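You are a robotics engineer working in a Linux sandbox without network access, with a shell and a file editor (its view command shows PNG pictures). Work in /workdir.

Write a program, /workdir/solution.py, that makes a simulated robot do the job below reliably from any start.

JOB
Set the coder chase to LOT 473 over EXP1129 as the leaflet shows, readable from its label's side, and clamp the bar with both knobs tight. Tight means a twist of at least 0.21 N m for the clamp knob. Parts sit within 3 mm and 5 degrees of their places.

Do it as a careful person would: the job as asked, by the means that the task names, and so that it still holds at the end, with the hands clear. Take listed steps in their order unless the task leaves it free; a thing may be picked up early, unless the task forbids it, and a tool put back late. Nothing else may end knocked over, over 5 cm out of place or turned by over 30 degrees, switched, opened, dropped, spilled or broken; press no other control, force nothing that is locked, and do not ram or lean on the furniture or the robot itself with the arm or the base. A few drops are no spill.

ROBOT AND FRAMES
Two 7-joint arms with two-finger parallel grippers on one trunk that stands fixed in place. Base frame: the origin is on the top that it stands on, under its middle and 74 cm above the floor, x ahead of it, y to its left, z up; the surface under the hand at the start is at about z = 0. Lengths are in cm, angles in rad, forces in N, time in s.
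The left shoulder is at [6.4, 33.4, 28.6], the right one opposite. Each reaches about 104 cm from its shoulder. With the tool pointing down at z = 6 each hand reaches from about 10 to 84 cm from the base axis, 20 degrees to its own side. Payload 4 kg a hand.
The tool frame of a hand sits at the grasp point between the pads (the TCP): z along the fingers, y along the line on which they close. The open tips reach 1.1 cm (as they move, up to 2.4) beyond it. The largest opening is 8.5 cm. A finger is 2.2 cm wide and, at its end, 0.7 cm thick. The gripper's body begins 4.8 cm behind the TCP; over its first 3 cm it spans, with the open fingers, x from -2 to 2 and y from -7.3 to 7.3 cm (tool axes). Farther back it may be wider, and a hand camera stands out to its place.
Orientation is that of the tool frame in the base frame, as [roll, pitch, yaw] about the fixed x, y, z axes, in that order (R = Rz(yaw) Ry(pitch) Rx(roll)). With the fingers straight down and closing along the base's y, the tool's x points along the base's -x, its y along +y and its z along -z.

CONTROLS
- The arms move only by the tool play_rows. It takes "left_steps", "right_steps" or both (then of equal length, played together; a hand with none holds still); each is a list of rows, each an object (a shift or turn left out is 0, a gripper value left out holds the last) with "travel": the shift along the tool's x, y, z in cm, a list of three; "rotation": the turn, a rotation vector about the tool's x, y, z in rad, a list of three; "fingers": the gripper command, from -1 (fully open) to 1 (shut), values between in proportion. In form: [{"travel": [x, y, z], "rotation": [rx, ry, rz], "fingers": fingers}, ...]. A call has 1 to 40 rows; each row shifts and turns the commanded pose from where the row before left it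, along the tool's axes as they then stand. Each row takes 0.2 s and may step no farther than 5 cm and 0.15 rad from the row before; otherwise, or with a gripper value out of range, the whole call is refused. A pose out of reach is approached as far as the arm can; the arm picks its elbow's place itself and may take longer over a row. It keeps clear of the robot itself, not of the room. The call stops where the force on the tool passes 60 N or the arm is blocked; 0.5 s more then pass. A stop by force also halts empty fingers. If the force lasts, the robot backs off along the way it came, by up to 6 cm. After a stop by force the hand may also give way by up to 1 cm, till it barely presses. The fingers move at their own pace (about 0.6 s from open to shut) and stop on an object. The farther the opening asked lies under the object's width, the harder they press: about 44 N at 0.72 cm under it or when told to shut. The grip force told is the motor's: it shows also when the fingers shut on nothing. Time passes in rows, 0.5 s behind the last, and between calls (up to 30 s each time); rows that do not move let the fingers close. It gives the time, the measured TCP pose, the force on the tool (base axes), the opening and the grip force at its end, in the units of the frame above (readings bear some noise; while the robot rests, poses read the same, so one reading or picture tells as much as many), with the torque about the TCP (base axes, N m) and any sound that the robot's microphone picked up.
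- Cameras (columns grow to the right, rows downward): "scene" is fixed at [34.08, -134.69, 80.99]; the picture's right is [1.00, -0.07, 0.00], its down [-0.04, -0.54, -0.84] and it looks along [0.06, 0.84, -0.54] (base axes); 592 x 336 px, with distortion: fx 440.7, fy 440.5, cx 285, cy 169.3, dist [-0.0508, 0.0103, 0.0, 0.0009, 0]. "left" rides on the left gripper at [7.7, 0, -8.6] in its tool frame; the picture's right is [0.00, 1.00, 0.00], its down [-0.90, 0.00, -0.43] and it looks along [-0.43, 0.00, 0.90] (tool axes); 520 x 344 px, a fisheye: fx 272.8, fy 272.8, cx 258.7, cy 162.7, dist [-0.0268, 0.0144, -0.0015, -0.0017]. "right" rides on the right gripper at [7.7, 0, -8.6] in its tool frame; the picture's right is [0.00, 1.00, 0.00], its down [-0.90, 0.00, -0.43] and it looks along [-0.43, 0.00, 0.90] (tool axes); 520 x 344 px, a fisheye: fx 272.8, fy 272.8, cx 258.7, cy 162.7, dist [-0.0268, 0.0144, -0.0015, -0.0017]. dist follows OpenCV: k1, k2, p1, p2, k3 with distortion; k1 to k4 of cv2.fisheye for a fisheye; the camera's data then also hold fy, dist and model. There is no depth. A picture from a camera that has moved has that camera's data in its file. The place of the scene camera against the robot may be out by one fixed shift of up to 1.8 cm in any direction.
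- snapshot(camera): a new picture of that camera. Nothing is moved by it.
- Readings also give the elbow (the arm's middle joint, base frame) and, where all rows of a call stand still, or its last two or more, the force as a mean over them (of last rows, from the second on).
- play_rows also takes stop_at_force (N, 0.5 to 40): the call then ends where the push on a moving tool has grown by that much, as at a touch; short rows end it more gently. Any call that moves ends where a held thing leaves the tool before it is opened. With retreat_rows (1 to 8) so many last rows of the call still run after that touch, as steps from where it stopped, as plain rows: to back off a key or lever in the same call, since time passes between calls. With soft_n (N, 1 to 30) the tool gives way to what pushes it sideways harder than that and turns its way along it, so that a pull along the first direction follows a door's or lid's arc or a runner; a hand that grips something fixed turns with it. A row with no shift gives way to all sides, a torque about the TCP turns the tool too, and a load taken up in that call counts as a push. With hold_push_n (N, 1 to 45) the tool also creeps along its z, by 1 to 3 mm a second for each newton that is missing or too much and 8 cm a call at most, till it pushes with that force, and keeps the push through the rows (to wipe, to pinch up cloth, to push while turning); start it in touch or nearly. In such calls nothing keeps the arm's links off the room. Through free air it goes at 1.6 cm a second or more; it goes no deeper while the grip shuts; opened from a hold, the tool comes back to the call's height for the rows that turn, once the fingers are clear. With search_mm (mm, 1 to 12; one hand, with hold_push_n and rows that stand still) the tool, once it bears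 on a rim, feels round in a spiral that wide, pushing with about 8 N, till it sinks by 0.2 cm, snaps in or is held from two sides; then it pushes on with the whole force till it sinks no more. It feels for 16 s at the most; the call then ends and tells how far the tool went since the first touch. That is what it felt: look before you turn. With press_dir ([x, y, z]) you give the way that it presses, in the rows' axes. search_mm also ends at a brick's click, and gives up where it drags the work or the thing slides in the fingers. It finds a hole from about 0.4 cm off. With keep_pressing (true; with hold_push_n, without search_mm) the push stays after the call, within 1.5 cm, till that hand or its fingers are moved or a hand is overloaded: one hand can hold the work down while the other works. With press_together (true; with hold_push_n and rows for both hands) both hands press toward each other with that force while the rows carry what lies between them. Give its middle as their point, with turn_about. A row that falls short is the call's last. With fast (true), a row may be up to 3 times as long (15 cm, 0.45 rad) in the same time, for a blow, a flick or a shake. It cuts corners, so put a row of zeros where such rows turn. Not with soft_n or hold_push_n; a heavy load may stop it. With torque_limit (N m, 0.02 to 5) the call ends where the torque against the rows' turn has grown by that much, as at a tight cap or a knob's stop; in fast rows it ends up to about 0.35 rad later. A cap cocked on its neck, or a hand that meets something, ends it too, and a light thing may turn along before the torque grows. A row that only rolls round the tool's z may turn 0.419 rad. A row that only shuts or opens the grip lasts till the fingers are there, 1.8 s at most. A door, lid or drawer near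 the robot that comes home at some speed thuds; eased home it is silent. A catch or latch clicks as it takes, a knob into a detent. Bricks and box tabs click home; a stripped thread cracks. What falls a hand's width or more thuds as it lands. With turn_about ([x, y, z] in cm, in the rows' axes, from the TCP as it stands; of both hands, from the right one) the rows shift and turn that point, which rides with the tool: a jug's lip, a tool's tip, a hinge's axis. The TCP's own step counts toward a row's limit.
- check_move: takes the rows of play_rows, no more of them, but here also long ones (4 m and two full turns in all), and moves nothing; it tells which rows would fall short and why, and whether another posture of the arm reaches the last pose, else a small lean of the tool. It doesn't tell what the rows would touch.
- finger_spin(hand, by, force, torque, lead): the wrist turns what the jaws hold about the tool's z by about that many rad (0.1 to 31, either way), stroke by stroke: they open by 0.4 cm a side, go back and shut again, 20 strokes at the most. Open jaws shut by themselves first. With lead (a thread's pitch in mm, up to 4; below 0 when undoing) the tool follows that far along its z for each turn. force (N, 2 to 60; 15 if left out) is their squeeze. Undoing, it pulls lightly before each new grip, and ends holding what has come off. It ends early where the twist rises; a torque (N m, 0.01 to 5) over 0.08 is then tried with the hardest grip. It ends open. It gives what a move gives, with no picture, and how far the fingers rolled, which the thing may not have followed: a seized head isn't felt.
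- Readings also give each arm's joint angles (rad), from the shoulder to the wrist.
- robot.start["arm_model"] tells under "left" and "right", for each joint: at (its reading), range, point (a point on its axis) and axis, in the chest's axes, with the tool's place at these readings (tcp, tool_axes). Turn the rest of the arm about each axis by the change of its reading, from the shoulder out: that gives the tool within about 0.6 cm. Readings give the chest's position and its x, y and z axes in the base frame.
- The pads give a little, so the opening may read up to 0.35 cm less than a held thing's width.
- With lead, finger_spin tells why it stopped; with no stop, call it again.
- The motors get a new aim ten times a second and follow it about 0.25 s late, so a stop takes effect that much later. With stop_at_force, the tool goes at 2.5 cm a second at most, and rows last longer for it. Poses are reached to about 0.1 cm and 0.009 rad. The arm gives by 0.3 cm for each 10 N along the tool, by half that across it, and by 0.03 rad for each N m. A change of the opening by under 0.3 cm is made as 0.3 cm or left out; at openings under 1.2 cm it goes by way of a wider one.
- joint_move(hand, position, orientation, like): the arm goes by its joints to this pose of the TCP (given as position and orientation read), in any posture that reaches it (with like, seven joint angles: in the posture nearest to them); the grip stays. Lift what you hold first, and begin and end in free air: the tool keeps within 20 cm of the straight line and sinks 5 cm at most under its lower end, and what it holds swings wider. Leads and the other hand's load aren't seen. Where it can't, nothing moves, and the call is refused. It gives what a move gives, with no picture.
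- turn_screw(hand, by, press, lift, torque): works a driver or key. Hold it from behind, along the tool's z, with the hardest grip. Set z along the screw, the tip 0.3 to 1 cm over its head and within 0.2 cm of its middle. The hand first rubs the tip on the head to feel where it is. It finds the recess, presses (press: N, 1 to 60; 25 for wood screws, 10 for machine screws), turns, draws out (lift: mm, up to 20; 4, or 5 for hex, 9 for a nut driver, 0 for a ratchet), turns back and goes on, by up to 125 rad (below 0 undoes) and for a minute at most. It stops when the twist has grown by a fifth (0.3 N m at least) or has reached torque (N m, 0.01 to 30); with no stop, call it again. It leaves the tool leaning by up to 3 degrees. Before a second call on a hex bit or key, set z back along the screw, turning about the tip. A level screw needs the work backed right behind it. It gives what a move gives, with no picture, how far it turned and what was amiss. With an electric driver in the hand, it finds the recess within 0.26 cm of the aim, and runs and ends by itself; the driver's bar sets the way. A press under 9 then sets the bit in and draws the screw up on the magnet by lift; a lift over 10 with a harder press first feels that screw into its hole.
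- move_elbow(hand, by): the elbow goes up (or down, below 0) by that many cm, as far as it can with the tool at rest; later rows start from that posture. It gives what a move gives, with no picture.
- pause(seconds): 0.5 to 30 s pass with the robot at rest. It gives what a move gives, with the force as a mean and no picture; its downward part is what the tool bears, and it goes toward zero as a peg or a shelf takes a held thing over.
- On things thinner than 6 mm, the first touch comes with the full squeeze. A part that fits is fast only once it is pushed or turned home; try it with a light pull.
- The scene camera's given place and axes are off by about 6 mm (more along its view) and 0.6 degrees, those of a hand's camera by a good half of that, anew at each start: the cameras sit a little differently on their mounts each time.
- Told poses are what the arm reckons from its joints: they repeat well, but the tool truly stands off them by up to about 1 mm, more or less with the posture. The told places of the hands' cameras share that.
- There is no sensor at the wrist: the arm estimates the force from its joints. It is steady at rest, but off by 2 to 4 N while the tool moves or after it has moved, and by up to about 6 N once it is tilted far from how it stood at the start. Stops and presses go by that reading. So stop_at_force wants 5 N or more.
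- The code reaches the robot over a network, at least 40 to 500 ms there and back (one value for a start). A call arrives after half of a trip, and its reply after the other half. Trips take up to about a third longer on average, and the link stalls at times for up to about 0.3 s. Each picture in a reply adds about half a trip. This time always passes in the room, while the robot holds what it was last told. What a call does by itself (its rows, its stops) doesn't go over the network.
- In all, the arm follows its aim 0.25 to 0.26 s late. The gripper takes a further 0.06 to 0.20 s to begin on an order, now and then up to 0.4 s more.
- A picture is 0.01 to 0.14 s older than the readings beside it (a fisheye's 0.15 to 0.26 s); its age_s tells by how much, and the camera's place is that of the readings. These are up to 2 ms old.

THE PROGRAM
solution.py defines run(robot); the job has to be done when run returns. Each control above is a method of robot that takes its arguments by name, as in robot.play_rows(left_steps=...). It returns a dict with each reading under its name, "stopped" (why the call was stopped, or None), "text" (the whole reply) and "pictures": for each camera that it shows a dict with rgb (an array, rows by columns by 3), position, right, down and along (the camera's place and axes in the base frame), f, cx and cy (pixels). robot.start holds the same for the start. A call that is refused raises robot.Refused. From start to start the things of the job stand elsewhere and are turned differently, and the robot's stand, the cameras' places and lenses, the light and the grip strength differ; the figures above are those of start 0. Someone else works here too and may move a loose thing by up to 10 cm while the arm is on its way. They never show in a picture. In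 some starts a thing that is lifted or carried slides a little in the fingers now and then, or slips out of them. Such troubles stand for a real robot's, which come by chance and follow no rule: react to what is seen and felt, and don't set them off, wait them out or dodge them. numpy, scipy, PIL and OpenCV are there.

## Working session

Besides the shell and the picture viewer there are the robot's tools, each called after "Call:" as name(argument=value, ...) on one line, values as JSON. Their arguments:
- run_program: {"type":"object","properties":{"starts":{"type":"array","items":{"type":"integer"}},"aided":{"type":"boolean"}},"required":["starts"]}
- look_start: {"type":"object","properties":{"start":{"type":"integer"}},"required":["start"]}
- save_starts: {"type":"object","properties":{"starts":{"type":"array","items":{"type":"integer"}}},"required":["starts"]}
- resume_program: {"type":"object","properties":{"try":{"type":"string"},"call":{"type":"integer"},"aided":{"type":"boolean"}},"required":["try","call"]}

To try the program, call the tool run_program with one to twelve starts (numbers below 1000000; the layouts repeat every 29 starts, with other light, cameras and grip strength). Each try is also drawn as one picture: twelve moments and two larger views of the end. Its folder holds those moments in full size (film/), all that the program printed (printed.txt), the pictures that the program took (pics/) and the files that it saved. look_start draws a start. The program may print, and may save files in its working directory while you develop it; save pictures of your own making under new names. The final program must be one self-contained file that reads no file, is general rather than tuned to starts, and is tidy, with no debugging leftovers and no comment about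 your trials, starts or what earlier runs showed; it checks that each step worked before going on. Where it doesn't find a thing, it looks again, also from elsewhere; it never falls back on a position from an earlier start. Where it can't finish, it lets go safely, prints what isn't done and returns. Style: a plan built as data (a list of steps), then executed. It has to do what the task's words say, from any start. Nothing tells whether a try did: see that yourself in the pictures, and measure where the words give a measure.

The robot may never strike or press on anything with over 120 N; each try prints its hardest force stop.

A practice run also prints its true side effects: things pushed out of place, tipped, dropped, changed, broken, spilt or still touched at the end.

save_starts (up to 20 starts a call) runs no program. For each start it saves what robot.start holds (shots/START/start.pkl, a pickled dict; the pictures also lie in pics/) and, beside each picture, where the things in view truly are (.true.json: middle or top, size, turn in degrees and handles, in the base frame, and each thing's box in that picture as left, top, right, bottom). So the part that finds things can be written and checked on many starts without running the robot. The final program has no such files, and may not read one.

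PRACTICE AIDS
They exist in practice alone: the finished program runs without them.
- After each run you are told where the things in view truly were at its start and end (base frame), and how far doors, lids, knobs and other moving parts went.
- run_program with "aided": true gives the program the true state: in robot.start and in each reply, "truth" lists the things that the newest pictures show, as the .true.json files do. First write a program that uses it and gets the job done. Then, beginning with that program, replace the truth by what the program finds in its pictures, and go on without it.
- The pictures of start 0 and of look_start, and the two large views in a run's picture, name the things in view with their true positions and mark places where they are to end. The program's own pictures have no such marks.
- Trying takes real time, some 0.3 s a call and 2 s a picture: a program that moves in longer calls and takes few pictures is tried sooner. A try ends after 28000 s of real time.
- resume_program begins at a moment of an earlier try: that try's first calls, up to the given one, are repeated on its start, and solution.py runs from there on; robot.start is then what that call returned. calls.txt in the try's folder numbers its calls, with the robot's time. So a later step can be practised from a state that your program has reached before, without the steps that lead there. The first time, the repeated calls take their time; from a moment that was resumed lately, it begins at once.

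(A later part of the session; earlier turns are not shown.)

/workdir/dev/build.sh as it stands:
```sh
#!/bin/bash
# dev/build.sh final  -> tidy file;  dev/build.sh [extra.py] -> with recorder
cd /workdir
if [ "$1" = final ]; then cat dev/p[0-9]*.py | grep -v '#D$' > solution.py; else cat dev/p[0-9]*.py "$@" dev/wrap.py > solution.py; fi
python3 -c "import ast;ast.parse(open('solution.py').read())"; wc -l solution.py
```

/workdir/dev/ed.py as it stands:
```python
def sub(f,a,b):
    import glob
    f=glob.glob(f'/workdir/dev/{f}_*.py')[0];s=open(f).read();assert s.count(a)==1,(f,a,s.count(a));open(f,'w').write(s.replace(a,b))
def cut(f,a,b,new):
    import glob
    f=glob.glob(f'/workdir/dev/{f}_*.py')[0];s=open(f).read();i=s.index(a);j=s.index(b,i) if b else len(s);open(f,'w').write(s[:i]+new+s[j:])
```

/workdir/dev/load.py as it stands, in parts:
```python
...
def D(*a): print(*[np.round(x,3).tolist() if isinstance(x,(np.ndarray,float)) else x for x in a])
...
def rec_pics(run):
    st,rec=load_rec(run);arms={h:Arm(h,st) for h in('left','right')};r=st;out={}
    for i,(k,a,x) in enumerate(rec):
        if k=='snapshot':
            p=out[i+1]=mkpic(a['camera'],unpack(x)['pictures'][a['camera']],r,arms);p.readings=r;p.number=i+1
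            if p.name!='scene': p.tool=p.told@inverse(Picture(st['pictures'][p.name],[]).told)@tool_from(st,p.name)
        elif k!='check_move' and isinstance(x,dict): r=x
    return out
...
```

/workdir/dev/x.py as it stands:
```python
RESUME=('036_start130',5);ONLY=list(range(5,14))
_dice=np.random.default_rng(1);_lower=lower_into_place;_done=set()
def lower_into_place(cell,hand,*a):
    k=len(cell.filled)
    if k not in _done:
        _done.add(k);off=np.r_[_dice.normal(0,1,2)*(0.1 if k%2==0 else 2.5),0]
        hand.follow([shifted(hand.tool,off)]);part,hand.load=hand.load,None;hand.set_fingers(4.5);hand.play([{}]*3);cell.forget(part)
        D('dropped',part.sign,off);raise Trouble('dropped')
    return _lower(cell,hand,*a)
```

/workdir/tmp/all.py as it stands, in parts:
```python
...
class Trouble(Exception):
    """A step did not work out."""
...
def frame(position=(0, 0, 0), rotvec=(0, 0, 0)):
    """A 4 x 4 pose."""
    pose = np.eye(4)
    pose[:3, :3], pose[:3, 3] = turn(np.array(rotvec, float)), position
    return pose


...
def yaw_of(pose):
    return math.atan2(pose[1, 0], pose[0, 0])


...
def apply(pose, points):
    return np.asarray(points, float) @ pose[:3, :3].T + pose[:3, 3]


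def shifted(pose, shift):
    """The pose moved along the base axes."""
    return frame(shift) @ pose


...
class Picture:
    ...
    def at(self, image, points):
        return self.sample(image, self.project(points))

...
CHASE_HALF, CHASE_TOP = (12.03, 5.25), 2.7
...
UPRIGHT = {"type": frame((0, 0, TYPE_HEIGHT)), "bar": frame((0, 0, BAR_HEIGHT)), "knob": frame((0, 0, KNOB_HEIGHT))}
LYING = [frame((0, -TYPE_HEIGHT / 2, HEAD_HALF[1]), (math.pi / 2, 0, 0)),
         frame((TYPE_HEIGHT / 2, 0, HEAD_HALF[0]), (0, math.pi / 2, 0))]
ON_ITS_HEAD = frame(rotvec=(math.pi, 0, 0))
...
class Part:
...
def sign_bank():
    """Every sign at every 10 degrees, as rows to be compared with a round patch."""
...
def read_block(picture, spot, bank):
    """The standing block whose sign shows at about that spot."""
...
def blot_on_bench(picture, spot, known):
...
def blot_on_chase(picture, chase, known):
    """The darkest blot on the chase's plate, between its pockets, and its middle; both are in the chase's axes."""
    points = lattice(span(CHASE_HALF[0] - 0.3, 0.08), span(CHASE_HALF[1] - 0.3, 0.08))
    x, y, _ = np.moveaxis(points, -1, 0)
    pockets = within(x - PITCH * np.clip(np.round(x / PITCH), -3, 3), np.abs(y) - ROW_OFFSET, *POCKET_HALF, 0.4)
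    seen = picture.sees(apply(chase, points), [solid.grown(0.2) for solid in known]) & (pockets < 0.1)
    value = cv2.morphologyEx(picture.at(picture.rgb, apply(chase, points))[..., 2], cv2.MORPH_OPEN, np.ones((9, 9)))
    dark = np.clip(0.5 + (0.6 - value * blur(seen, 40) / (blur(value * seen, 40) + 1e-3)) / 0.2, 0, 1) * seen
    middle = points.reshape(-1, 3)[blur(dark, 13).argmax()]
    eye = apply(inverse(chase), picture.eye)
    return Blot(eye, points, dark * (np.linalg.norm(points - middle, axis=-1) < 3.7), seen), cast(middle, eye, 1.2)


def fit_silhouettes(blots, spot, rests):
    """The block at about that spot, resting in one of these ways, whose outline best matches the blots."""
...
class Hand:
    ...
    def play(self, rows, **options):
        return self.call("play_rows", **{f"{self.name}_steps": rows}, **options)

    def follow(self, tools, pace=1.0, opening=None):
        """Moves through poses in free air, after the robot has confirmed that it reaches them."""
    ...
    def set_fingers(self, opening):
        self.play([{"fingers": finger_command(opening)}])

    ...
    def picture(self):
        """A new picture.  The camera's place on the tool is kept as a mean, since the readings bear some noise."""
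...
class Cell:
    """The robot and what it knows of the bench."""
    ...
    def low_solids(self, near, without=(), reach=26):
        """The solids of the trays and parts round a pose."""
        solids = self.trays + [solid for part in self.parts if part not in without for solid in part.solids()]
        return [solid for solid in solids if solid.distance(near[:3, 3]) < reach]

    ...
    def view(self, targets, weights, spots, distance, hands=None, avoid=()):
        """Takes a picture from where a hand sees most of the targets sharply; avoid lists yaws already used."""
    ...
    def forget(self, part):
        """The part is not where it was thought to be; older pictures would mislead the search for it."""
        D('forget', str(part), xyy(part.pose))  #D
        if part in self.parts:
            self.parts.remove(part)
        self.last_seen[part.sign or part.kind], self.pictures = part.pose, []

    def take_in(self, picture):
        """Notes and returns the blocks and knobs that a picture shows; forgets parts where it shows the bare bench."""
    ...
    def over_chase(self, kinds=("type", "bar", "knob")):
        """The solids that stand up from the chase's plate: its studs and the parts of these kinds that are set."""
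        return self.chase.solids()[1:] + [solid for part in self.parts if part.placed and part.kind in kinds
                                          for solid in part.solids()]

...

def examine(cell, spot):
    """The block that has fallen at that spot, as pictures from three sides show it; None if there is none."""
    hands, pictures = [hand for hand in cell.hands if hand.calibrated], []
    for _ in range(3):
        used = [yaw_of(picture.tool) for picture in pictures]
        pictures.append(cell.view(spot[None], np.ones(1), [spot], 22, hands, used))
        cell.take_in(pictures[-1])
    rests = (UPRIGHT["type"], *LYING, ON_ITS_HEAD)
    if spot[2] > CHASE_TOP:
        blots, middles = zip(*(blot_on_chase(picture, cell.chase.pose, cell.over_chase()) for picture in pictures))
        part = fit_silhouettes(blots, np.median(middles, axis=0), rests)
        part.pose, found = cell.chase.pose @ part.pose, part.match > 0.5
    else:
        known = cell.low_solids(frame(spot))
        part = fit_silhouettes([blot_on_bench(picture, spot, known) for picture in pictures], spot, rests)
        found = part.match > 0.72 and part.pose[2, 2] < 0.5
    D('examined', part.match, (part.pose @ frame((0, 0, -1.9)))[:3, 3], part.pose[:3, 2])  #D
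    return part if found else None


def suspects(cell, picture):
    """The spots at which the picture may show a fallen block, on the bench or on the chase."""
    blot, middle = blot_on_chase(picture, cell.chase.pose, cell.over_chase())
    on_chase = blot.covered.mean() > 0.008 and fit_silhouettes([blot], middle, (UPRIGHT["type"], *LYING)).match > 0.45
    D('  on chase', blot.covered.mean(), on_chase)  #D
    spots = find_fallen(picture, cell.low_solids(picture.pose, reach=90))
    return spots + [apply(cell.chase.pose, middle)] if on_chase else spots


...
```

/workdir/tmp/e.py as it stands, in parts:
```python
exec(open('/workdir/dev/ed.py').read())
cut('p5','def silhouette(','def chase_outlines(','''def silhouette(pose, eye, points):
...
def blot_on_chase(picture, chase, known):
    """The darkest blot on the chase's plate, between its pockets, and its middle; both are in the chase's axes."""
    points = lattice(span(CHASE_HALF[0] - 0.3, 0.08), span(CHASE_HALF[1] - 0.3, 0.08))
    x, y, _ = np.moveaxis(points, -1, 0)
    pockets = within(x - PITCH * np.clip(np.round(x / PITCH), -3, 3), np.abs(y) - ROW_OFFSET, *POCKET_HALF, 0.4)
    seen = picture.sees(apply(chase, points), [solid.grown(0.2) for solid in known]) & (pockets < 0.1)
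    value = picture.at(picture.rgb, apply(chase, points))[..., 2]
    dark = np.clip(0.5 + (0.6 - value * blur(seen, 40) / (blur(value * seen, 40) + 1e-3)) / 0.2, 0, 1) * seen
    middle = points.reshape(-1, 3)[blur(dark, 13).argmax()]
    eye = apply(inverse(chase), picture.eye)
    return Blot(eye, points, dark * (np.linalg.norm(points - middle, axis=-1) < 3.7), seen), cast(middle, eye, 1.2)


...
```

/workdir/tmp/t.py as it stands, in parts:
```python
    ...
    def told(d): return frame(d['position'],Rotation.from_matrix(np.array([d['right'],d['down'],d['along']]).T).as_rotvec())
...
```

View /workdir/tmp/a.png

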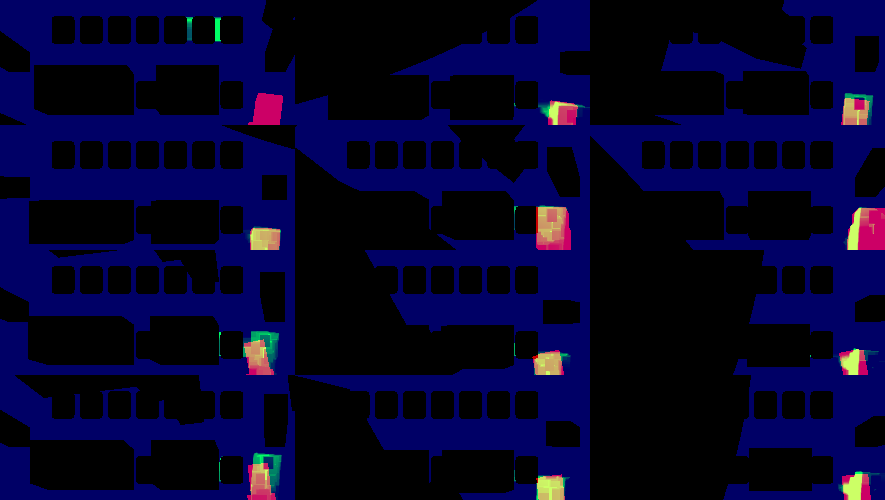

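```bash
cd /workdir; python3 - <<'E'
exec(open('/workdir/dev/ed.py').read())
sub('p5','''    value = cv2.morphologyEx(picture.at(picture.rgb, apply(chase, points))[..., 2], cv2.MORPH_OPEN, np.ones((9, 9)))
''','''    value = picture.at(picture.rgb, apply(chase, points))[..., 2]
''')
cut('p9','def examine(cell, spot):','def suspects','''def block_on_chase(cell, pictures):
    """The block that stands or lies on the chase's plate, or None.  A standing one is told by its sign."""
    chase = cell.chase.pose
    blots, middles = zip(*(blot_on_chase(picture, chase, cell.over_chase()) for picture in pictures))
    standing, lying = (fit_silhouettes(blots, np.median(middles, axis=0), rests)
                       for rests in ([UPRIGHT["type"]], (*LYING, ON_ITS_HEAD)))
    read = [read_block(picture, (chase @ standing.pose)[:3, 3], cell.bank) for picture in pictures]
    read = [block for block in read if block.match > 0.85]
    D('examined', [(b.sign, round(b.match, 2), xyy(b.pose).round(2)) for b in read], lying.match, (chase @ lying.pose @ frame((0, 0, -1.9)))[:3, 3])  #D
    if len(read) > 1:
        return Part("fallen", read[0].pose)
    return Part("fallen", chase @ lying.pose) if lying.match > 0.5 else None


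def examine(cell, spot):
    """The block that has fallen at that spot, as pictures from three sides show it; None if there is none."""
    hands, pictures = [hand for hand in cell.hands if hand.calibrated], []
    for _ in range(3):
        used = [yaw_of(picture.tool) for picture in pictures]
        pictures.append(cell.view(spot[None], np.ones(1), [spot], 22, hands, used))
        cell.take_in(pictures[-1])
    if spot[2] > CHASE_TOP:
        return block_on_chase(cell, pictures)
    blots = [blot_on_bench(picture, spot, cell.low_solids(frame(spot))) for picture in pictures]
    part = fit_silhouettes(blots, spot, (UPRIGHT["type"], *LYING, ON_ITS_HEAD))
    D('examined', part.match, (part.pose @ frame((0, 0, -1.9)))[:3, 3], part.pose[:3, 2])  #D
    return part if part.match > 0.72 and part.pose[2, 2] < 0.5 else None


''')
E
cat > tmp/oc.py <<'E'
exec(open('/workdir/dev/load.py').read())
run='038_start130'
class U(pickle.Unpickler):
    def persistent_load(s,k): return None if k in('robot','cell','bank') else globals()[k]
    def find_class(s,m,n):
        return globals()[n] if n in globals() and m not in('numpy',) and not m.startswith('numpy') else super().find_class(m,n)
st=U(open(f'/workdir/runs/{run}/state6.pkl','rb')).load()
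c=Cell.__new__(Cell);vars(c).update(st);c.bank=sign_bank()
def xyy(T): return np.array([T[0,3],T[1,3],T[2,3],math.degrees(yaw_of(T))])
P=rec_pics(run)
mount={h.name:h.mount for h in c.hands};tint={h.name:h.tint for h in c.hands}
ims=[]
for ns in [(50,52,56),(151,153,156),(234,237,241),(344,347,350),(443,448,450),(547,550,553)]:
    ps=[P[n] for n in ns]
    for p in ps: p.pose=p.told@mount[p.name]
    print(block_on_chase(c,ps))
E
python3 tmp/oc.py | grep -v '^ *\[' | cut -c1-330
```

```text
  silhouette [9.133, 4.974] [0.359, 0.358, 0.359]
  silhouette [9.133, 4.974] [0.343, 0.331, 0.313, 0.328, 0.324, 0.324, 0.312, 0.312, 0.312]
examined [('3', 0.97, array([  29.98,  -43.11,    6.49, -101.21])), ('3', 0.97, array([  29.98,  -43.12,    6.49, -101.16])), ('3', 0.97, array([  30.06,  -43.15,    6.49, -101.07]))] 0.343 [30.635, -42.911, 4.086]
the fallen block
  silhouette [9.108, 5.19] [0.397, 0.397, 0.397]
  silhouette [9.108, 5.19] [0.39, 0.375, 0.376, 0.371, 0.335, 0.333, 0.362, 0.361, 0.362]
examined [('3', 0.97, array([  30.  ,  -43.11,    6.49, -101.03])), ('3', 0.97, array([  29.96,  -43.12,    6.49, -100.8 ])), ('3', 0.97, array([  29.98,  -43.12,    6.49, -101.68]))] 0.39 [30.706, -42.645, 4.086]
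the fallen block
  silhouette [9.005, 4.794] [0.359, 0.359, 0.359]
  silhouette [9.005, 4.794] [0.405, 0.4, 0.399, 0.382, 0.367, 0.367, 0.39, 0.389, 0.39]
examined [('3', 0.97, array([  29.98,  -43.11,    6.49, -101.19])), ('3', 0.97, array([  29.98,  -43.11,    6.49, -101.21])), ('3', 0.97, array([  29.97,  -43.13,    6.49, -100.83]))] 0.405 [30.726, -42.852, 4.085]
the fallen block
  silhouette [8.933, 4.865] [0.435, 0.437, 0.435]
  silhouette [8.933, 4.865] [0.433, 0.415, 0.413, 0.42, 0.373, 0.388, 0.401, 0.4, 0.401]
examined [('3', 0.97, array([  29.99,  -43.09,    6.49, -101.36])), ('3', 0.97, array([  30.01,  -43.11,    6.49, -101.18])), ('3', 0.97, array([  29.97,  -43.12,    6.49, -100.96]))] 0.433 [30.634, -42.804, 4.086]
the fallen block
  silhouette [9.106, 4.953] [0.388, 0.388, 0.388]
  silhouette [9.106, 4.953] [0.372, 0.363, 0.363, 0.349, 0.349, 0.355, 0.347, 0.346, 0.347]
examined [('3', 0.97, array([  30.07,  -43.16,    6.49, -100.9 ])), ('3', 0.97, array([  30.01,  -43.12,    6.49, -101.33])), ('3', 0.97, array([  29.97,  -43.12,    6.49, -101.12]))] 0.372 [30.545, -42.674, 4.086]
the fallen block
  silhouette [9.07, 5.012] [0.435, 0.437, 0.435]
  silhouette [9.07, 5.012] [0.433, 0.409, 0.409, 0.436, 0.383, 0.367, 0.411, 0.405, 0.411]
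examined [('3', 0.97, array([  30.  ,  -43.09,    6.49, -101.05])), ('3', 0.97, array([  29.97,  -43.08,    6.49, -101.09])), ('3', 0.98, array([  29.98,  -43.11,    6.49, -101.12]))] 0.436 [30.875, -42.8, 3.685]
the fallen block
```

```bash
cd /workdir; dev/build.sh dev/x.py
```

```text
2320 solution.py
```

Call:
resume_program(try="036_start130", call=157)

```text
start 130: the program ran to its end; ended at 2510 s after 774 calls; force stops 0; side effects: cc type5 on the floor; picture: runs/039_start130/film.png
truly, at the start (base frame, cm): coder chase middle [28.5, -32.7, 3.4], turned -105.0 degrees; letter l type block middle [40.7, -45.1, 1.9], turned 126.0 degrees; letter o type block middle [27.7, -5.2, 1.9], turned 59.0 degrees; letter t type block middle [67.0, -55.7, 1.9], turned -79.0 degrees; four type block middle [1.8, -16.7, 1.9], turned -91.0 degrees; seven type block middle [49.5, -15.5, 1.9], turned -30.0 degrees; three type block middle [33.4, -1.6, 1.9], turned 89.0 degrees; letter e type block middle [65.0, -27.6, 1.9], turned 88.0 degrees; letter x type block middle [10.3, -17.0, 1.9], turned 5.0 degrees; letter p type block middle [52.5, -60.7, 1.9], turned -84.0 degrees; one type block middle [31.7, 3.8, 1.9], turned 148.0 degrees; one type block middle [54.9, -30.9, 1.9], turned -93.0 degrees; two type block middle [25.2, 9.5, 1.9], turned 126.0 degrees; nine type block middle [32.3, -52.7, 1.9], turned -74.0 degrees; clamp bar middle [43.0, -19.1, 0.5], turned 135.0 degrees; clamp knob middle [40.3, -6.3, 1.0], turned 173.0 degrees
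truly, at the end (base frame, cm): coder chase middle [28.5, -32.7, 3.4], turned -105.0 degrees; letter l type block middle [32.8, -26.8, 2.3], turned -105.0 degrees; letter o type block middle [32.1, -29.1, 2.3], turned -105.0 degrees; letter t type block middle [31.5, -31.2, 2.3], turned -106.0 degrees; four type block middle [30.4, -35.5, 2.3], turned -105.0 degrees; seven type block middle [29.7, -37.7, 2.3], turned -106.0 degrees; letter e type block middle [65.0, -27.6, 1.9], turned 88.0 degrees; letter x type block middle [10.3, -17.0, 1.9], turned 5.0 degrees; letter p type block middle [52.5, -60.7, 1.9], turned -84.0 degrees; one type block middle [31.7, 3.8, 1.9], turned 148.0 degrees; one type block middle [54.9, -30.9, 1.9], turned -93.0 degrees; two type block middle [25.2, 9.5, 1.9], turned 126.0 degrees; nine type block middle [32.3, -52.7, 1.9], turned -74.0 degrees; clamp bar middle [43.0, -19.1, 0.5], turned 135.0 degrees; clamp knob middle [40.3, -6.3, 1.0], turned 173.0 degrees; clamp knob middle [69.4, -39.4, 1.0], turned -5.0 degrees
set 7 in line 1: dropped
set 3 in line 1: dropped
set 3 in line 1: the type 3 is not in sight
set 3 in line 1: the type 3 is not in sight
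set 3 in line 1: the type 3 is not in sight
set 3 in line 1: the type 3 is not in sight
set 3 in line 1: the type 3 is not in sight
set 3 in line 1: the type 3 is not in sight
set 3 in line 1: the type 3 is not in sight
Not done: set 3 in line 1; set E in line 2; set X in line 2; set P in line 2; set 1 in line 2; set 1 in line 2; set 2 in line 2; set 9 in line 2; lay the bar over the studs; put a knob on the left stud; put a knob on the right stud; tighten the left knob; tighten the right knob; clear the hands
```

```bash
cd /workdir; grep -n -E '=====|TROUBLE|dropped|examined|take |gripped|SOUND|forget|play_rows|held' runs/039_start130/log.txt | cut -c1-230 | head -50; cat dev/p6_hand.py
```

```text
1:===== 5 set 7 in line 1 339.1 call 0
7:take right the type 7 [0.07, -0.071, 0.0, 0.0, 0.0, 0.232] [49.367, -15.483, 3.8, -29.68] 0.973 4.8 [0.25, 0.0, 1.199, 180.0, 0.0, 0.0]
9:gripped 2.8 19.6
14:held [-0.04, 0.029, 0.003, -0.0, -0.0, 0.0] False
16:forget the type 7 [29.804, -37.605, 12.175, -105.195]
17:dropped 7 [0.035, 0.082, 0.0]
18:TROUBLE dropped
43:examined [] 0.649 [29.54, -38.436, 3.68]
44:forget the fallen block [28.084, -39.656, 3.681, 172.898]
48:take right the fallen block [0.0, 0.0, -0.0, -0.0, 0.0, 0.0] [28.084, -39.656, 3.681, 172.898] 0.0 4.8 [-2.322, 0.0, -1.675, 0.0, 68.273, -0.0]
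50:gripped 2.84 19.9
54:# 49 play_rows {'stop_at_force': 6} stopped in row 9 (right hand): the force on the tool changed by as much as was asked 440.9
68:examined 0.856 [22.887, -52.897, 1.0] [-0.698, -0.716, 0.0]
69:forget the fallen block [21.561, -54.258, 1.0, -134.257]
72:take right the fallen block [0.0, -0.0, 0.0, -0.0, 0.0, -0.0] [21.561, -54.258, 1.0, 16.865] 0.856 4.8 [1.775, -0.0, 1.009, -0.0, -134.736, -0.0]
74:gripped 2.8 20.0
80:# 76 play_rows {'stop_at_force': 6} stopped in row 10 (right hand): the force on the tool changed by as much as was asked 504.1
87:take right the type 7 [0.001, 0.006, 0.0, 0.0, 0.0, 0.502] [22.643, -52.921, 3.8, -179.77] 0.971 4.8 [0.25, 0.0, 1.199, 180.0, 0.0, 0.0]
89:gripped 2.8 20.3
94:held [-0.134, 0.032, 0.022, 0.0, 0.0, -0.0] False
101:# 95 play_rows {'stop_at_force': 8.0} stopped in row 4 (right hand): the force on the tool changed by as much as was asked 533.0
106:===== 6 set 3 in line 1 536.2 call 99
110:take right the type 3 [-0.018, 0.04, 0.0, 0.0, 0.0, -0.166] [33.303, -1.643, 3.8, 88.859] 0.967 4.8 [0.25, 0.0, 1.199, 180.0, 0.0, 0.0]
112:gripped 2.8 19.6
117:held [-0.106, 0.043, -0.014, -0.0, 0.0, 0.0] False
120:forget the type 3 [29.915, -43.018, 12.136, -105.482]
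121:dropped 3 [0.826, -3.258, 0.0]
122:TROUBLE dropped
242:TROUBLE the type 3 is not in sight
374:TROUBLE the type 3 is not in sight
507:TROUBLE the type 3 is not in sight
640:TROUBLE the type 3 is not in sight
762:forget the type 4 [71.868, -14.918, 3.8, 171.114]
763:TROUBLE the type 3 is not in sight
879:TROUBLE the type 3 is not in sight
995:TROUBLE the type 3 is not in sight
# ---------------------------------------------------------------- moving a hand

TRAVEL_FLOOR, HOVER, EMPTY = 7.4, 8.0, 1.1
LONGEST_HOP = np.array([0.8] * 6 + [2.0])
NO_BALLS = np.zeros((0, 4))


def finger_command(opening):
    return float(np.clip(1 - 2 * opening / FULL_OPENING, -1, 1))


def rows_along(start, tools, pace):
    """Rows from the start through poses that lie close together; pace is the share of the longest allowed step."""
    def size(a, b):
        return max(np.divide(apart(a, b), (4.6, 0.14))) / pace

    rows, at = [], start
    for tool, later in zip(tools, [*tools[1:], None]):
        if later is None or size(at, later) > 1:
            count = math.ceil(size(at, tool) + 1e-9)
            stops = [at] + [between(at, tool, (i + 1) / count) for i in range(count)]
            rows += [{"travel": step[:3, 3].tolist(), "rotation": turn_vector(step[:3, :3]).tolist()}
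                     for step in (inverse(a) @ b for a, b in zip(stops, stops[1:]))]
            at = tool
    return rows


def way_out(tool, rise=0.0):
    """Poses from a grip up to where the hand may travel: straight up by rise, then back along the fingers."""
    back = (HOVER - rise) / max(-tool[2, 2], 0.5)
    return np.array([raised(tool, z) for z in np.arange(0, rise, 0.75)]
                    + [raised(tool, rise) @ frame((0, 0, -z)) for z in np.linspace(0, back, 9)])


def way_between(postures, free):
    """A short way from the first posture to the second, by way of the others, along legs for which free holds."""
    costs = np.linalg.norm((postures[:, None] - postures) * (LEVERS + 20), axis=-1)
    queue, done = [(0, 0, 0, [])], set()
    for _ in range(2500):
        while queue and queue[0][2] in done:
            heapq.heappop(queue)
        if not queue:
            break
        _, cost, node, path = heapq.heappop(queue)
        if not path or free(postures[path[-1]], postures[node]):
            if node == 1:
                return postures[path + [node]]
            done.add(node)
            for n in set(range(len(postures))) - done:
                total = cost + costs[node, n] + 5
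                heapq.heappush(queue, (total + (2 if path else 1) * costs[n, 1], total, n, path + [node]))
    return None


class Hand:
    """One arm with its gripper, its camera and the part that it holds."""

    def __init__(self, cell, name):
        self.cell, self.name, self.robot = cell, name, cell.robot
        self.arm = Arm(name, cell.robot.start)
        camera = Picture(cell.robot.start["pictures"][name], [])
        self.camera, self.pictures_taken = inverse(self.tool) @ camera.told, 1
        self.mount, self.calibrated = np.eye(4), False
        self.tint, self.last_picture = None, camera
        self.rest, self.failures = None, []
        self.berth, self.load, self.held_at = None, None, None

    def reading(self, key):
        return np.array(self.cell.readings[f"{self.name}_{key}"], float)

    @property
    def other(self):
        return next(hand for hand in self.cell.hands if hand is not self)

    @property
    def tool(self):
        return frame(self.reading("position"), Rotation.from_euler("xyz", self.reading("orientation")).as_rotvec())

    @property
    def opening(self):
        return float(self.reading("gripper_width"))

    def solids(self, tool=None):
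        """The arm and hand as they stand, or as they would with the tool at that pose."""
        elbow = self.reading("elbow") if tool is None else self.arm.links(self.arm.posture(tool[None]))[1][0]
        tool = self.tool if tool is None else tool
        return self.arm.solids(tool, elbow) + [box(tool, (-2.2, -7.3, -10), (2.2, 7.3, 2)),
                                               box(tool, (-6.5, -5, -19), (10, 5, -8))]

    def blockers(self, tool, opening):
        """What hides things from the hand's own camera."""
        return [*self.cell.fixtures, *self.arm.column(), *self.other.arm.column(), *finger_boxes(tool, opening)]

    def slack(self, poses, opening, load=NO_BALLS, among=None, other=None):
        """How much room each tool pose, or posture, has to spare; below zero it is too close or out of reach.

        A travelling hand stays above all that is low.  One that works among low solids keeps clear of each.
        Unless its solids are given, the other arm is taken to rest.
        """
        postures = self.arm.posture(poses) if poses.ndim == 3 else poses
        tools, elbows, wrists = self.arm.links(postures)
        balls = np.vstack([hand_balls(opening), load])
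        centres = tools[:, None, :3, 3] + balls[:, :3] @ tools[:, :3, :3].transpose(0, 2, 1)
        links, link_radii = self.arm.link_balls(elbows, wrists)
        own = len(balls) - len(load)
        margin = 1.0 if among is None else 0.0
        gaps = [20 * self.arm.room(postures)]
        gaps += [(solid.distance(centres) - balls[:, 3]).min(axis=1) - 1 - margin for solid in self.arm.column()]
        other = self.other.solids(self.other.rest) if other is None else other
        for solid, keep in [(s, 0.8) for s in self.cell.fixtures + other[:2]] + [(s, 2.0) for s in other[2:]]:
            gaps.append((solid.distance(centres) - balls[:, 3]).min(axis=1) - keep - margin)
            gaps.append((solid.distance(links) - link_radii).min(axis=1) - keep + 0.3)
        if among is None:
            gaps.append((centres[..., 2] - balls[:, 3]).min(axis=1) - TRAVEL_FLOOR)
        else:
            gaps.append((centres[:, :own, 2] - balls[:own, 3]).min(axis=1) - 0.1)
            gaps += [(solid.distance(centres) - balls[:, 3]).min(axis=1) - 0.25 for solid in among]
        return np.min(gaps, axis=0)

    def shunned(self, tool):
        """What speaks against a pose because the hand has failed to get to one like it."""
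        return 4.0 * sum(max(np.divide(apart(tool, failed), (3, 0.1))) < 1 for failed in self.failures)

    def load_balls(self):
        return NO_BALLS if self.load is None else self.load.balls(self.held_at)

    def route(self, goal, opening):
        """A short way to the goal through free air, as the postures between which the joints go straight."""
        other, load = self.other.solids(), self.load_balls()

        def slack(postures):
            return self.slack(postures, opening, load, other=other)

        ends = np.array([self.reading("joint angles"), self.arm.posture(goal[None])[0]])
        least = min(slack(ends).min(), 0) - 0.15
        if slack(sweep(*ends)).min() > least:
            return ends
        dice = np.random.default_rng(len(self.failures))
        a, b = self.arm.polar(self.tool), self.arm.polar(goal)
        for wide in (1, 1.5, 2):
            near = a + (b - a) * np.clip(dice.uniform(-1, 2, (400, 6)), 0, 1) + (0, 0, 4 * wide, 0, 0, 0)
            near += dice.normal(0, wide, near.shape) * (0.3, 8, 8, 0.8, 0.1, 0.1) * dice.random((400, 1))
            far = dice.uniform((-2.6, 20, 16, -2.8, 0, 0), (2.6, 60, 46, 2.8, 0, 0), (150, 6))
            nodes = self.arm.posture(self.arm.from_polar(np.vstack([near, far])))
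            way = way_between(np.vstack([ends, nodes[slack(nodes) > 0.3]]),
                              lambda *leg: slack(sweep(*leg)).min() > least)
            if way is not None:
                return way
        raise Trouble(f"no free way for the {self.name} hand")

    def call(self, control, **arguments):
        try:
            self.cell.readings = reply = getattr(self.robot, control)(**arguments)
        except self.robot.Refused as refusal:
            raise Declined(f"{control} was refused: {refusal}") from refusal
        if self.load is not None:
            self.load.pose = self.tool @ self.held_at
            if self.opening < EMPTY or "left the tool" in (reply["stopped"] or ""):
                part, self.load = self.load, None
                self.cell.forget(part)
                raise Trouble(f"{part} slipped out of the fingers")
        return reply

    def play(self, rows, **options):
        return self.call("play_rows", **{f"{self.name}_steps": rows}, **options)

    def follow(self, tools, pace=1.0, opening=None):
        """Moves through poses in free air, after the robot has confirmed that it reaches them."""
        tools = list(tools)
        while tools:
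            count = len(tools)
            while len(rows_along(self.tool, tools[:count], pace)) > 38:
                count = count * 3 // 4
            rows, tools = rows_along(self.tool, tools[:count], pace) + [{}], tools[count:]
            verdict = self.robot.check_move(**{f"{self.name}_steps": rows})["text"]
            if "fall short" in verdict:
                raise Trouble(verdict)
            if opening is not None:
                rows[0]["fingers"] = finger_command(opening)
            stopped = self.play(rows)["stopped"]
            if stopped:
                raise Trouble(f"the {self.name} hand was stopped: {stopped}")

    def feel(self, tools, force=8.0):
        """Moves slowly through poses; tells whether it got to the last without touching anything."""
        stopped = self.play(rows_along(self.tool, list(tools), 0.25) + [{}], stop_at_force=force)["stopped"]
        D('feel', six(inverse(tools[-1]) @ self.tool), self.reading("contact_force"))  #D
        return not stopped and apart(self.tool, tools[-1])[0] < 0.45

    def hop(self, posture):
        """Goes by its joints to a posture near by or, where the robot declines that, by rows along the same way."""
        tools = self.arm.links(sweep(self.reading("joint angles"), posture))[0]
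        orientation = Rotation.from_matrix(tools[-1, :3, :3]).as_euler("xyz")
        try:
            stopped = self.call("joint_move", hand=self.name, position=tools[-1, :3, 3].tolist(),
                                orientation=orientation.tolist(), like=posture.tolist())["stopped"]
        except Declined:
            return self.follow(tools[1:])
        if np.abs(posture - self.reading("joint angles")).max() > 0.3: D('posture', self.name, posture, self.reading("joint angles"))  #D
        if stopped:
            raise Trouble(f"the {self.name} hand was stopped: {stopped}")

    def travel(self, goal, opening=None):
        """Goes to a pose above the parts, with the other arm out of the way."""
        if self.rest is not goal:
            self.other.withdraw()
            self.cell.busy = self
        if opening is not None and abs(opening - self.opening) > 0.2:
            self.set_fingers(opening)
        try:
            route = self.route(goal, self.opening)
            for a, b in zip(route, route[1:]):
                for posture in np.linspace(a, b, math.ceil(np.abs((b - a) / LONGEST_HOP).max() + 1e-9) + 1)[1:]:
                    self.hop(posture)
        except Trouble:
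            self.failures.append(goal)
            raise

    def withdraw(self):
        if self.rest is not None and max(np.divide(apart(self.tool, self.rest), (2, 0.2))) > 1:
            self.travel(self.rest)

    def set_fingers(self, opening):
        self.play([{"fingers": finger_command(opening)}])

    def leave(self):
        """Goes up from its berth, the way that has room, to where it may travel."""
        top = self.berth.way_in()[0][2, 3]
        if self.tool[2, 3] < top - 0.5:
            way = way_out(self.tool, self.berth.rise)
            self.follow(way[1:max(np.count_nonzero(way[:, 2, 3] < top + 0.3), 2)], 0.5)

    def let_go(self):
        self.load = None
        self.set_fingers(self.berth.opening)
        self.leave()

    def picture(self):
        """A new picture.  The camera's place on the tool is kept as a mean, since the readings bear some noise."""
        data = self.robot.snapshot(camera=self.name)["pictures"][self.name]
        blockers = self.blockers(self.tool, self.opening) + self.other.solids() + self.solids()[2:4]
        self.last_picture = picture = Picture(data, blockers, self.tint)
        self.pictures_taken += 1
        self.camera = between(self.camera, inverse(self.tool) @ picture.told, 1 / self.pictures_taken)
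        picture.pose = picture.told @ self.mount
        picture.tool = picture.told @ inverse(self.camera)
        return picture

    def preview(self, tool, opening):
        """A stand-in for the picture from that pose, to tell what it would show."""
        picture = copy.copy(self.last_picture)
        picture.pose, picture.blockers = tool @ self.camera, self.blockers(tool, opening)
        return picture
```

```bash
cd /workdir; cat > dev/x.py <<'E'
RESUME=('036_start130',5);ONLY=list(range(5,14))
_dice=np.random.default_rng(5);_lower=lower_into_place;_done={4}
def lower_into_place(cell,hand,*a):
    k=len(cell.filled)
    if k not in _done:
        _done.add(k);off=np.r_[_dice.normal(0,1,2)*(0.05 if k%2==0 else 1.5),-4.5 if k%4<2 else -2]
        if k==5: off=np.array([0.7,-3.0,-4.5])
        hand.follow([shifted(hand.tool,off)]);part,hand.load=hand.load,None;hand.set_fingers(4.5);hand.play([{}]*3);cell.forget(part)
        D('dropped',part.sign,off);raise Trouble('dropped')
    return _lower(cell,hand,*a)
E
dev/build.sh dev/x.py
```

```text
2321 solution.py
```

Call:
resume_program(try="036_start130", call=157)

```text
start 130: the program ran to its end; ended at 7590 s after 2701 calls; force stops 0; side effects: none; picture: runs/040_start130/film.png
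truly, at the start (base frame, cm): coder chase middle [28.5, -32.7, 3.4], turned -105.0 degrees; letter l type block middle [40.7, -45.1, 1.9], turned 126.0 degrees; letter o type block middle [27.7, -5.2, 1.9], turned 59.0 degrees; letter t type block middle [67.0, -55.7, 1.9], turned -79.0 degrees; four type block middle [1.8, -16.7, 1.9], turned -91.0 degrees; seven type block middle [49.5, -15.5, 1.9], turned -30.0 degrees; three type block middle [33.4, -1.6, 1.9], turned 89.0 degrees; letter e type block middle [65.0, -27.6, 1.9], turned 88.0 degrees; letter x type block middle [10.3, -17.0, 1.9], turned 5.0 degrees; letter p type block middle [52.5, -60.7, 1.9], turned -84.0 degrees; one type block middle [31.7, 3.8, 1.9], turned 148.0 degrees; one type block middle [54.9, -30.9, 1.9], turned -93.0 degrees; two type block middle [25.2, 9.5, 1.9], turned 126.0 degrees; nine type block middle [32.3, -52.7, 1.9], turned -74.0 degrees; clamp bar middle [43.0, -19.1, 0.5], turned 135.0 degrees; clamp knob middle [40.3, -6.3, 1.0], turned 173.0 degrees
truly, at the end (base frame, cm): coder chase middle [28.5, -32.7, 3.4], turned -105.0 degrees; letter l type block middle [32.8, -26.8, 2.3], turned -105.0 degrees; letter o type block middle [32.1, -29.1, 2.3], turned -105.0 degrees; letter t type block middle [31.6, -31.2, 2.3], turned -104.0 degrees; four type block middle [30.4, -35.6, 2.3], turned -105.0 degrees; seven type block middle [29.7, -37.7, 2.3], turned -105.0 degrees; three type block middle [29.1, -39.8, 2.3], turned -105.0 degrees; letter e type block middle [27.7, -25.4, 2.3], turned -105.0 degrees; letter x type block middle [27.1, -27.6, 2.3], turned -105.0 degrees; letter p type block middle [26.6, -29.8, 2.3], turned -106.0 degrees; one type block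 middle [25.9, -31.9, 2.3], turned -106.0 degrees; one type block middle [25.4, -34.2, 2.3], turned -105.0 degrees; two type block middle [24.7, -36.3, 2.3], turned -106.0 degrees; nine type block middle [25.0, -33.8, 6.1], turned -110.0 degrees; clamp bar middle [43.0, -19.1, 0.5], turned 135.0 degrees; clamp knob middle [40.3, -6.3, 1.0], turned 173.0 degrees
set 3 in line 1: dropped
set E in line 2: dropped
set X in line 2: dropped
set X in line 2: the fallen block was not gripped
set P in line 2: dropped
set P in line 2: the type P is not in sight
set 1 in line 2: dropped
set 1 in line 2: the type 1 is not in sight
set 1 in line 2: the type 1 is not in sight
set 1 in line 2: dropped
set 1 in line 2: the fallen block was not gripped
set 1 in line 2: no hand has room to take the fallen block
set 1 in line 2: the fallen block was not gripped
set 1 in line 2: the fallen block was not gripped
set 2 in line 2: dropped
set 9 in line 2: dropped
set 9 in line 2: the type 9 is not in sight
set 9 in line 2: the type 9 is not in sight
set 9 in line 2: the type 9 is not in sight
set 9 in line 2: the type 9 is not in sight
set 9 in line 2: the type 9 is not in sight
set 9 in line 2: the type 9 is not in sight
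set 9 in line 2: the type 9 is not in sight
Not done: set 9 in line 2; lay the bar over the studs; put a knob on the left stud; put a knob on the right stud; tighten the left knob; tighten the right knob; clear the hands
```

```bash
cd /workdir; tail -1 runs/040_start130/log.txt; grep -n -E '=====|TROUBLE|dropped|examined|take |gripped|SOUND|forget|seated' runs/040_start130/log.txt | cut -c1-200 | head -150
```

```text
real 6947 cpu 2023
1:===== 5 set 7 in line 1 339.1 call 0
7:take right the type 7 [0.05, -0.099, 0.0, 0.0, 0.0, -0.293] [49.336, -15.497, 3.8, -30.205] 0.978 4.8 [0.25, 0.0, 1.199, 180.0, 0.0, 0.0]
9:gripped 2.8 19.8
24:seated [0.065, -0.021, 0.158, -0.033, -0.003, 0.277] True
25:===== 6 set 3 in line 1 373.4 call 22
29:take right the type 3 [-0.024, 0.027, 0.0, 0.0, 0.0, -0.406] [33.316, -1.65, 3.8, 88.62] 0.966 4.8 [0.25, 0.0, 1.199, 180.0, 0.0, 0.0]
31:gripped 2.8 20.4
39:forget the type 3 [29.841, -42.783, 7.651, -105.482]
40:dropped 3 [0.7, -3.0, -4.5]
41:TROUBLE dropped
44:seated [0.149, 0.031, 0.854, -0.045, -0.113, -0.339] False
51:seated [-0.157, 0.392, 2.716, -0.021, 0.0, 3.927] False
70:examined [('3', 0.97, array([  29.74,  -42.86,    6.47, -106.3 ])), ('3', 0.97, array([  29.7 ,  -42.87,    6.47, -106.95])), ('3', 0.97, array([  29.74,  -42.87,    6.47, -106.  ]))] 0.416 [30.388
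71:forget the fallen block [29.741, -42.856, 6.468, -106.3]
74:take right the fallen block [0.0, -0.0, 0.0, 0.0, 0.0, 0.0] [29.741, -42.856, 6.468, -106.3] 0.0 4.0 [0.0, 1.811, 1.044, 100.667, 100.667, -41.969]
76:gripped 2.04 19.4
87:take right the type 3 [-0.006, 0.008, 0.0, 0.0, 0.0, -0.102] [22.888, -53.049, 3.8, -44.992] 0.972 4.8 [0.25, 0.0, 1.199, 180.0, 0.0, 0.0]
89:gripped 2.8 20.1
105:seated [0.025, -0.002, 0.194, 0.066, -0.067, -0.24] True
106:===== 7 set E in line 2 523.4 call 97
110:take right the type E [-0.197, -0.093, 0.0, 0.0, 0.0, 0.185] [64.892, -27.581, 3.8, 87.876] 0.981 4.8 [-0.358, 0.0, 1.47, 179.424, 0.0, 14.385]
112:gripped 2.8 19.8
121:forget the type E [27.927, -24.542, 10.158, -105.6]
122:dropped E [-0.012, 0.021, -2.0]
123:TROUBLE dropped
126:seated [0.441, 0.096, 1.697, -0.075, -0.096, 0.049] False
133:seated [-0.317, 0.374, 3.08, -0.055, -0.047, -3.652] False
150:examined [] 0.628 [27.608, -26.978, 3.697]
151:forget the fallen block [27.297, -28.853, 3.697, 178.246]
154:take left the fallen block [0.0, 0.0, 0.0, 0.0, 0.0, 0.0] [27.297, -28.853, 3.697, 178.246] 0.0 4.0 [-2.499, 0.0, -0.748, 127.33, 0.0, 127.229]
156:gripped 2.84 19.7
177:examined 0.726 [17.091, -26.141, 1.0] [1.0, -0.018, 0.0]
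178:forget the fallen block [18.99, -26.175, 1.0, -1.018]
180:take left the fallen block [0.0, 0.0, -0.0, 0.0, 0.0, 0.0] [18.99, -26.175, 1.0, 150.104] 0.726 4.8 [1.775, 0.0, 1.009, 166.139, -0.0, -69.265]
182:gripped 2.8 19.9
196:take left the type E [0.091, 0.019, 0.0, 0.0, 0.0, 0.203] [16.748, -23.214, 3.8, -134.863] 0.974 4.8 [0.25, -0.0, 1.199, 0.0, 180.0, 0.0]
198:gripped 2.84 19.3
213:seated [0.032, 0.007, 0.009, 0.032, 0.031, 0.271] True
214:===== 8 set X in line 2 763.0 call 202
217:take left the type X [0.015, 0.002, 0.0, 0.0, 0.0, -0.149] [10.253, -17.054, 3.8, 4.198] 0.973 4.8 [0.25, 0.0, 1.199, 180.0, 0.0, 0.0]
219:gripped 2.8 19.6
227:forget the type X [28.808, -27.438, 10.166, -105.539]
228:dropped X [1.704, 0.165, -2.0]
229:TROUBLE dropped
232:seated [0.042, 0.002, 0.111, 0.009, -0.001, 0.213] False
239:seated [-0.006, -0.006, 0.476, 0.002, -0.0, -0.317] False
256:examined 0.872 [15.401, -35.455, 1.0] [-0.474, 0.881, 0.0]
257:forget the fallen block [14.501, -33.782, 1.0, 118.289]
259:take left the fallen block [0.0, 0.0, 0.0, -0.0, 0.0, 0.0] [14.501, -33.782, 1.0, 118.289] 0.872 5.8 [-2.014, -1.1, -1.9, -80.509, 47.757, -47.757]
261:gripped 3.84 20.2
282:examined 0.832 [17.021, -25.946, 1.0] [-0.002, 1.0, 0.0]
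283:forget the fallen block [17.017, -24.046, 1.0, 90.131]
289:take left the fallen block [0.0, 0.0, -0.0, 0.0, 0.0, 0.0] [17.017, -24.046, 1.0, -118.747] 0.832 4.8 [1.571, 0.0, 1.193, 169.696, -0.0, -60.028]
292:TROUBLE the fallen block was not gripped
309:examined 0.816 [17.048, -25.958, 1.0] [0.002, 1.0, 0.0]
310:forget the fallen block [17.052, -24.058, 1.0, 89.87]
316:take left the fallen block [0.0, -0.0, 0.0, -0.0, 0.0, -0.0] [17.052, -24.058, 1.0, -119.008] 0.816 4.8 [1.775, 0.0, 1.009, 166.139, -0.0, -69.265]
318:gripped 2.8 20.3
333:take left the type X [-0.06, 0.011, 0.0, 0.0, 0.0, -0.711] [10.826, -20.206, 3.8, 43.676] 0.971 4.8 [0.25, 0.0, 1.199, 180.0, 0.0, 0.0]
335:gripped 2.8 20.1
351:seated [-0.019, -0.021, 0.044, 0.058, -0.173, 0.065] True
352:===== 9 set P in line 2 1064.5 call 338
357:take right the type P [0.033, 0.086, 0.0, 0.0, 0.0, 0.09] [52.439, -60.628, 3.8, -84.239] 0.984 4.8 [-0.707, 0.0, 1.385, 177.701, 0.0, 28.677]
359:gripped 2.8 19.8
367:forget the type P [27.053, -27.981, 8.787, -105.471]
368:dropped P [-0.028, -0.039, -4.5]
369:TROUBLE dropped
372:seated [0.02, 0.004, -0.92, -0.003, -0.0, 0.233] False
379:seated [0.043, 0.165, 0.031, 0.057, 0.093, 2.835] False
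507:TROUBLE the type P is not in sight
510:seated [0.003, -0.183, 0.22, 0.035, 0.419, -2.862] False
518:seated [-0.057, 0.136, -0.342, 0.276, 0.019, -0.547] False
559:examined [('P', 0.89, array([  26.99,  -27.77,    6.51, -106.65])), ('P', 0.88, array([  26.38,  -27.95,    6.51, -106.89]))] 0.139 [25.363, -27.41, 4.109]
560:forget the fallen block [26.987, -27.771, 6.508, -106.65]
562:take right the fallen block [0.0, 0.0, 0.0, 0.0, 0.0, -0.0] [26.987, -27.771, 6.508, -106.65] 0.0 4.0 [0.0, 1.811, 1.044, 100.667, 100.667, -41.969]
564:gripped 2.04 20.2
586:examined 0.774 [14.602, -28.294, 1.4] [-0.67, -0.742, 0.0]
587:forget the fallen block [13.329, -29.705, 1.4, -42.071]
590:take left the fallen block [-0.0, 0.0, 0.0, 0.0, -0.0, -0.0] [13.329, -29.705, 1.4, -42.071] 0.774 4.0 [0.0, 2.368, -1.694, 53.027, 53.027, -78.213]
592:gripped 2.04 19.9
613:examined 0.825 [17.096, -26.112, 1.4] [-0.75, 0.662, 0.0]
614:forget the fallen block [15.671, -24.854, 1.4, -131.446]
618:take left the fallen block [-0.0, -0.0, 0.0, 0.0, -0.0, 0.0] [15.671, -24.854, 1.4, 48.554] 0.825 4.0 [-0.0, -1.997, 0.835, -96.474, -96.474, -46.602]
620:gripped 2.04 19.5
635:take left the type P [-0.099, -0.015, 0.0, 0.0, 0.0, -0.782] [16.968, -25.916, 3.8, -45.108] 0.982 4.8 [0.25, 0.0, 1.199, 180.0, 0.0, 0.0]
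637:gripped 2.8 19.7
652:seated [0.016, 0.03, 0.118, 0.017, -0.004, 0.515] True
653:===== 10 set 1 in line 2 1727.4 call 601
658:take right the type 1 [-0.001, -0.185, 0.0, 0.0, 0.0, 0.482] [54.858, -30.904, 3.8, -92.471] 0.96 4.8 [0.25, -0.0, 1.199, 0.0, 180.0, 0.0]
660:gripped 2.8 20.1
678:take left the type 1 [-0.15, 0.042, 0.0, 0.0, 0.0, -0.332] [41.076, -29.135, 3.8, 134.668] 0.956 4.8 [0.25, 0.0, 1.199, 180.0, 0.0, 0.0]
680:gripped 2.84 19.6
688:forget the type 1 [27.027, -29.565, 7.956, -105.31]
689:dropped 1 [1.123, 2.452, -4.5]
690:TROUBLE dropped
693:seated [0.222, 0.021, 2.174, -0.054, 0.084, -1.648] False
700:seated [-0.144, -0.201, 1.315, 0.023, -0.036, -3.467] False
704:take left the type 1 [0.036, 0.061, 0.0, 0.0, 0.0, 0.66] [31.682, 3.782, 3.8, 147.64] 0.967 4.8 [0.25, -0.0, 1.199, 0.0, 180.0, 0.0]
706:gripped 2.8 19.7
722:seated [-0.049, -0.001, 0.331, 0.146, 0.223, -1.324] False
729:seated [-0.041, 0.005, 0.15, 0.133, -0.012, -0.364] True
730:===== 11 set 1 in line 2 1869.9 call 673
733:seated [0.02, 0.11, 1.258, -0.019, 0.012, -0.157] False
739:seated [0.011, -0.013, -0.681, -0.003, -0.0, -0.008] False
752:examined [] 0.205 [27.824, -29.192, 4.08]
802:examined [('1', 0.89, array([  27.27,  -30.29,    6.48, -106.79]))] 0.209 [27.952, -30.943, 4.581]
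921:TROUBLE the type 1 is not in sight
924:seated [-0.48, -0.125, -0.122, -0.079, 0.192, 0.314] False
931:seated [0.01, 0.009, -0.909, -0.001, 0.001, 0.233] False
944:examined [('1', 0.9, array([  27.5 ,  -29.4 ,    6.47, -106.63]))] 0.248 [28.256, -29.283, 4.573]
1057:TROUBLE the type 1 is not in sight
1060:seated [0.0, 0.0, 0.0, 0.0, -0.0, -0.0] False
1066:seated [-0.159, -0.2, 1.424, 0.026, -0.02, -3.883] False
1136:examined [('1', 0.9, array([  27.18,  -30.06,    6.49, -106.71])), ('1', 0.89, array([  27.04,  -30.66,    6.49, -106.48])), ('1', 0.92, array([  27.85,  -30.04,    6.49, -107.17]))] 0.255 [27.75
1137:forget the fallen block [27.184, -30.059, 6.493, -106.709]
1140:take left the fallen block [0.0, 0.0, 0.0, 0.0, 0.0, 0.0] [27.184, -30.059, 6.493, 73.291] 0.0 4.8 [1.775, -0.0, 1.009, -0.0, -134.736, -0.0]
1142:gripped 2.8 19.8
1168:examined 0.911 [10.622, -25.855, 1.9] [0.0, -0.0, -1.0]
1169:forget the fallen block [10.622, -25.855, 0.0, 0.274]
1171:take left the fallen block [0.0, 0.0, 0.0, 0.0, 0.0, -0.0] [10.622, -25.855, 0.0, -179.726] 0.911 3.5 [0.0, 1.667, -4.379, 35.008, 35.008, -84.973]
1173:gripped 1.6 19.9
1199:examined 0.769 [7.908, -20.035, 1.4] [-1.0, -0.008, 0.0]
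1200:forget the fallen block [6.008, -20.05, 1.4, -89.557]
1203:take right the fallen block [0.0, 0.0, 0.0, 0.0, -0.0, -0.0] [6.008, -20.05, 1.4, -89.557] 0.769 4.0 [0.0, 1.603, 1.232, 104.763, -104.763, 37.058]
1205:gripped 2.04 20.1
1224:take left the type 1 [0.066, 0.035, 0.0, 0.0, 0.0, -0.388] [-7.013, -11.02, 3.8, -90.26] 0.956 4.0 [0.0, 0.366, 1.52, 122.501, -122.501, 9.821]
1226:gripped 2.04 19.2
1240:take left the type 1 [0.142, -0.102, 0.0, 0.0, 0.0, -0.462] [2.028, -17.172, 3.8, -45.462] 0.957 4.8 [0.25, -0.0, 1.199, 0.0, 180.0, 0.0]
1242:gripped 2.84 19.9
1251:forget the type 1 [25.294, -34.254, 10.17, -105.573]
1252:dropped 1 [0.014, -0.062, -2.0]
1253:TROUBLE dropped
1256:seated [-0.356, -0.063, 1.387, -0.225, 0.102, -2.454] False
1263:seated [0.068, 0.155, 1.489, -0.0, -0.093, -0.617] False
1278:examined [] 0.688 [26.862, -34.546, 3.681]
1279:forget the fallen block [28.671, -35.127, 3.679, -154.871]
1282:take right the fallen block [0.0, -0.0, 0.0, 0.0, 0.0, -0.0] [28.671, -35.127, 3.679, -154.871] 0.0 3.4 [-2.329, 0.0, 0.156, 148.56, 0.0, 101.636]
1285:TROUBLE the fallen block was not gripped
1288:seated [-0.007, 0.214, 0.422, -0.195, 0.004, 0.145] False
1295:seated [-0.255, -0.193, 2.43, -0.01, 0.028, -1.051] False
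1309:examined [] 0.636 [26.714, -34.544, 3.698]
1310:forget the fallen block [28.579, -34.905, 3.696, -145.52]
1311:forget the fallen block [28.579, -34.905, 3.696, -145.52]
1312:TROUBLE no hand has room to take the fallen block
1315:seated [0.045, 0.077, 0.625, 0.103, -0.009, 1.244] False
1322:seated [-0.052, 0.045, 0.315, 0.001, 0.006, 0.157] False
1337:examined [] 0.646 [27.521, -34.629, 4.605]
1338:forget the fallen block [27.519, -34.631, 2.705, 149.45]
1341:take left the fallen block [-0.0, 0.0, 0.0, 0.0, -0.0, -0.0] [27.519, -34.631, 2.705, 149.45] 0.0 3.5 [0.0, 1.667, -4.379, 35.008, 35.008, -84.973]
1343:gripped 0.0 10.2
```

```bash
cd /workdir; dev/build.sh
```

```text
2311 solution.py
```

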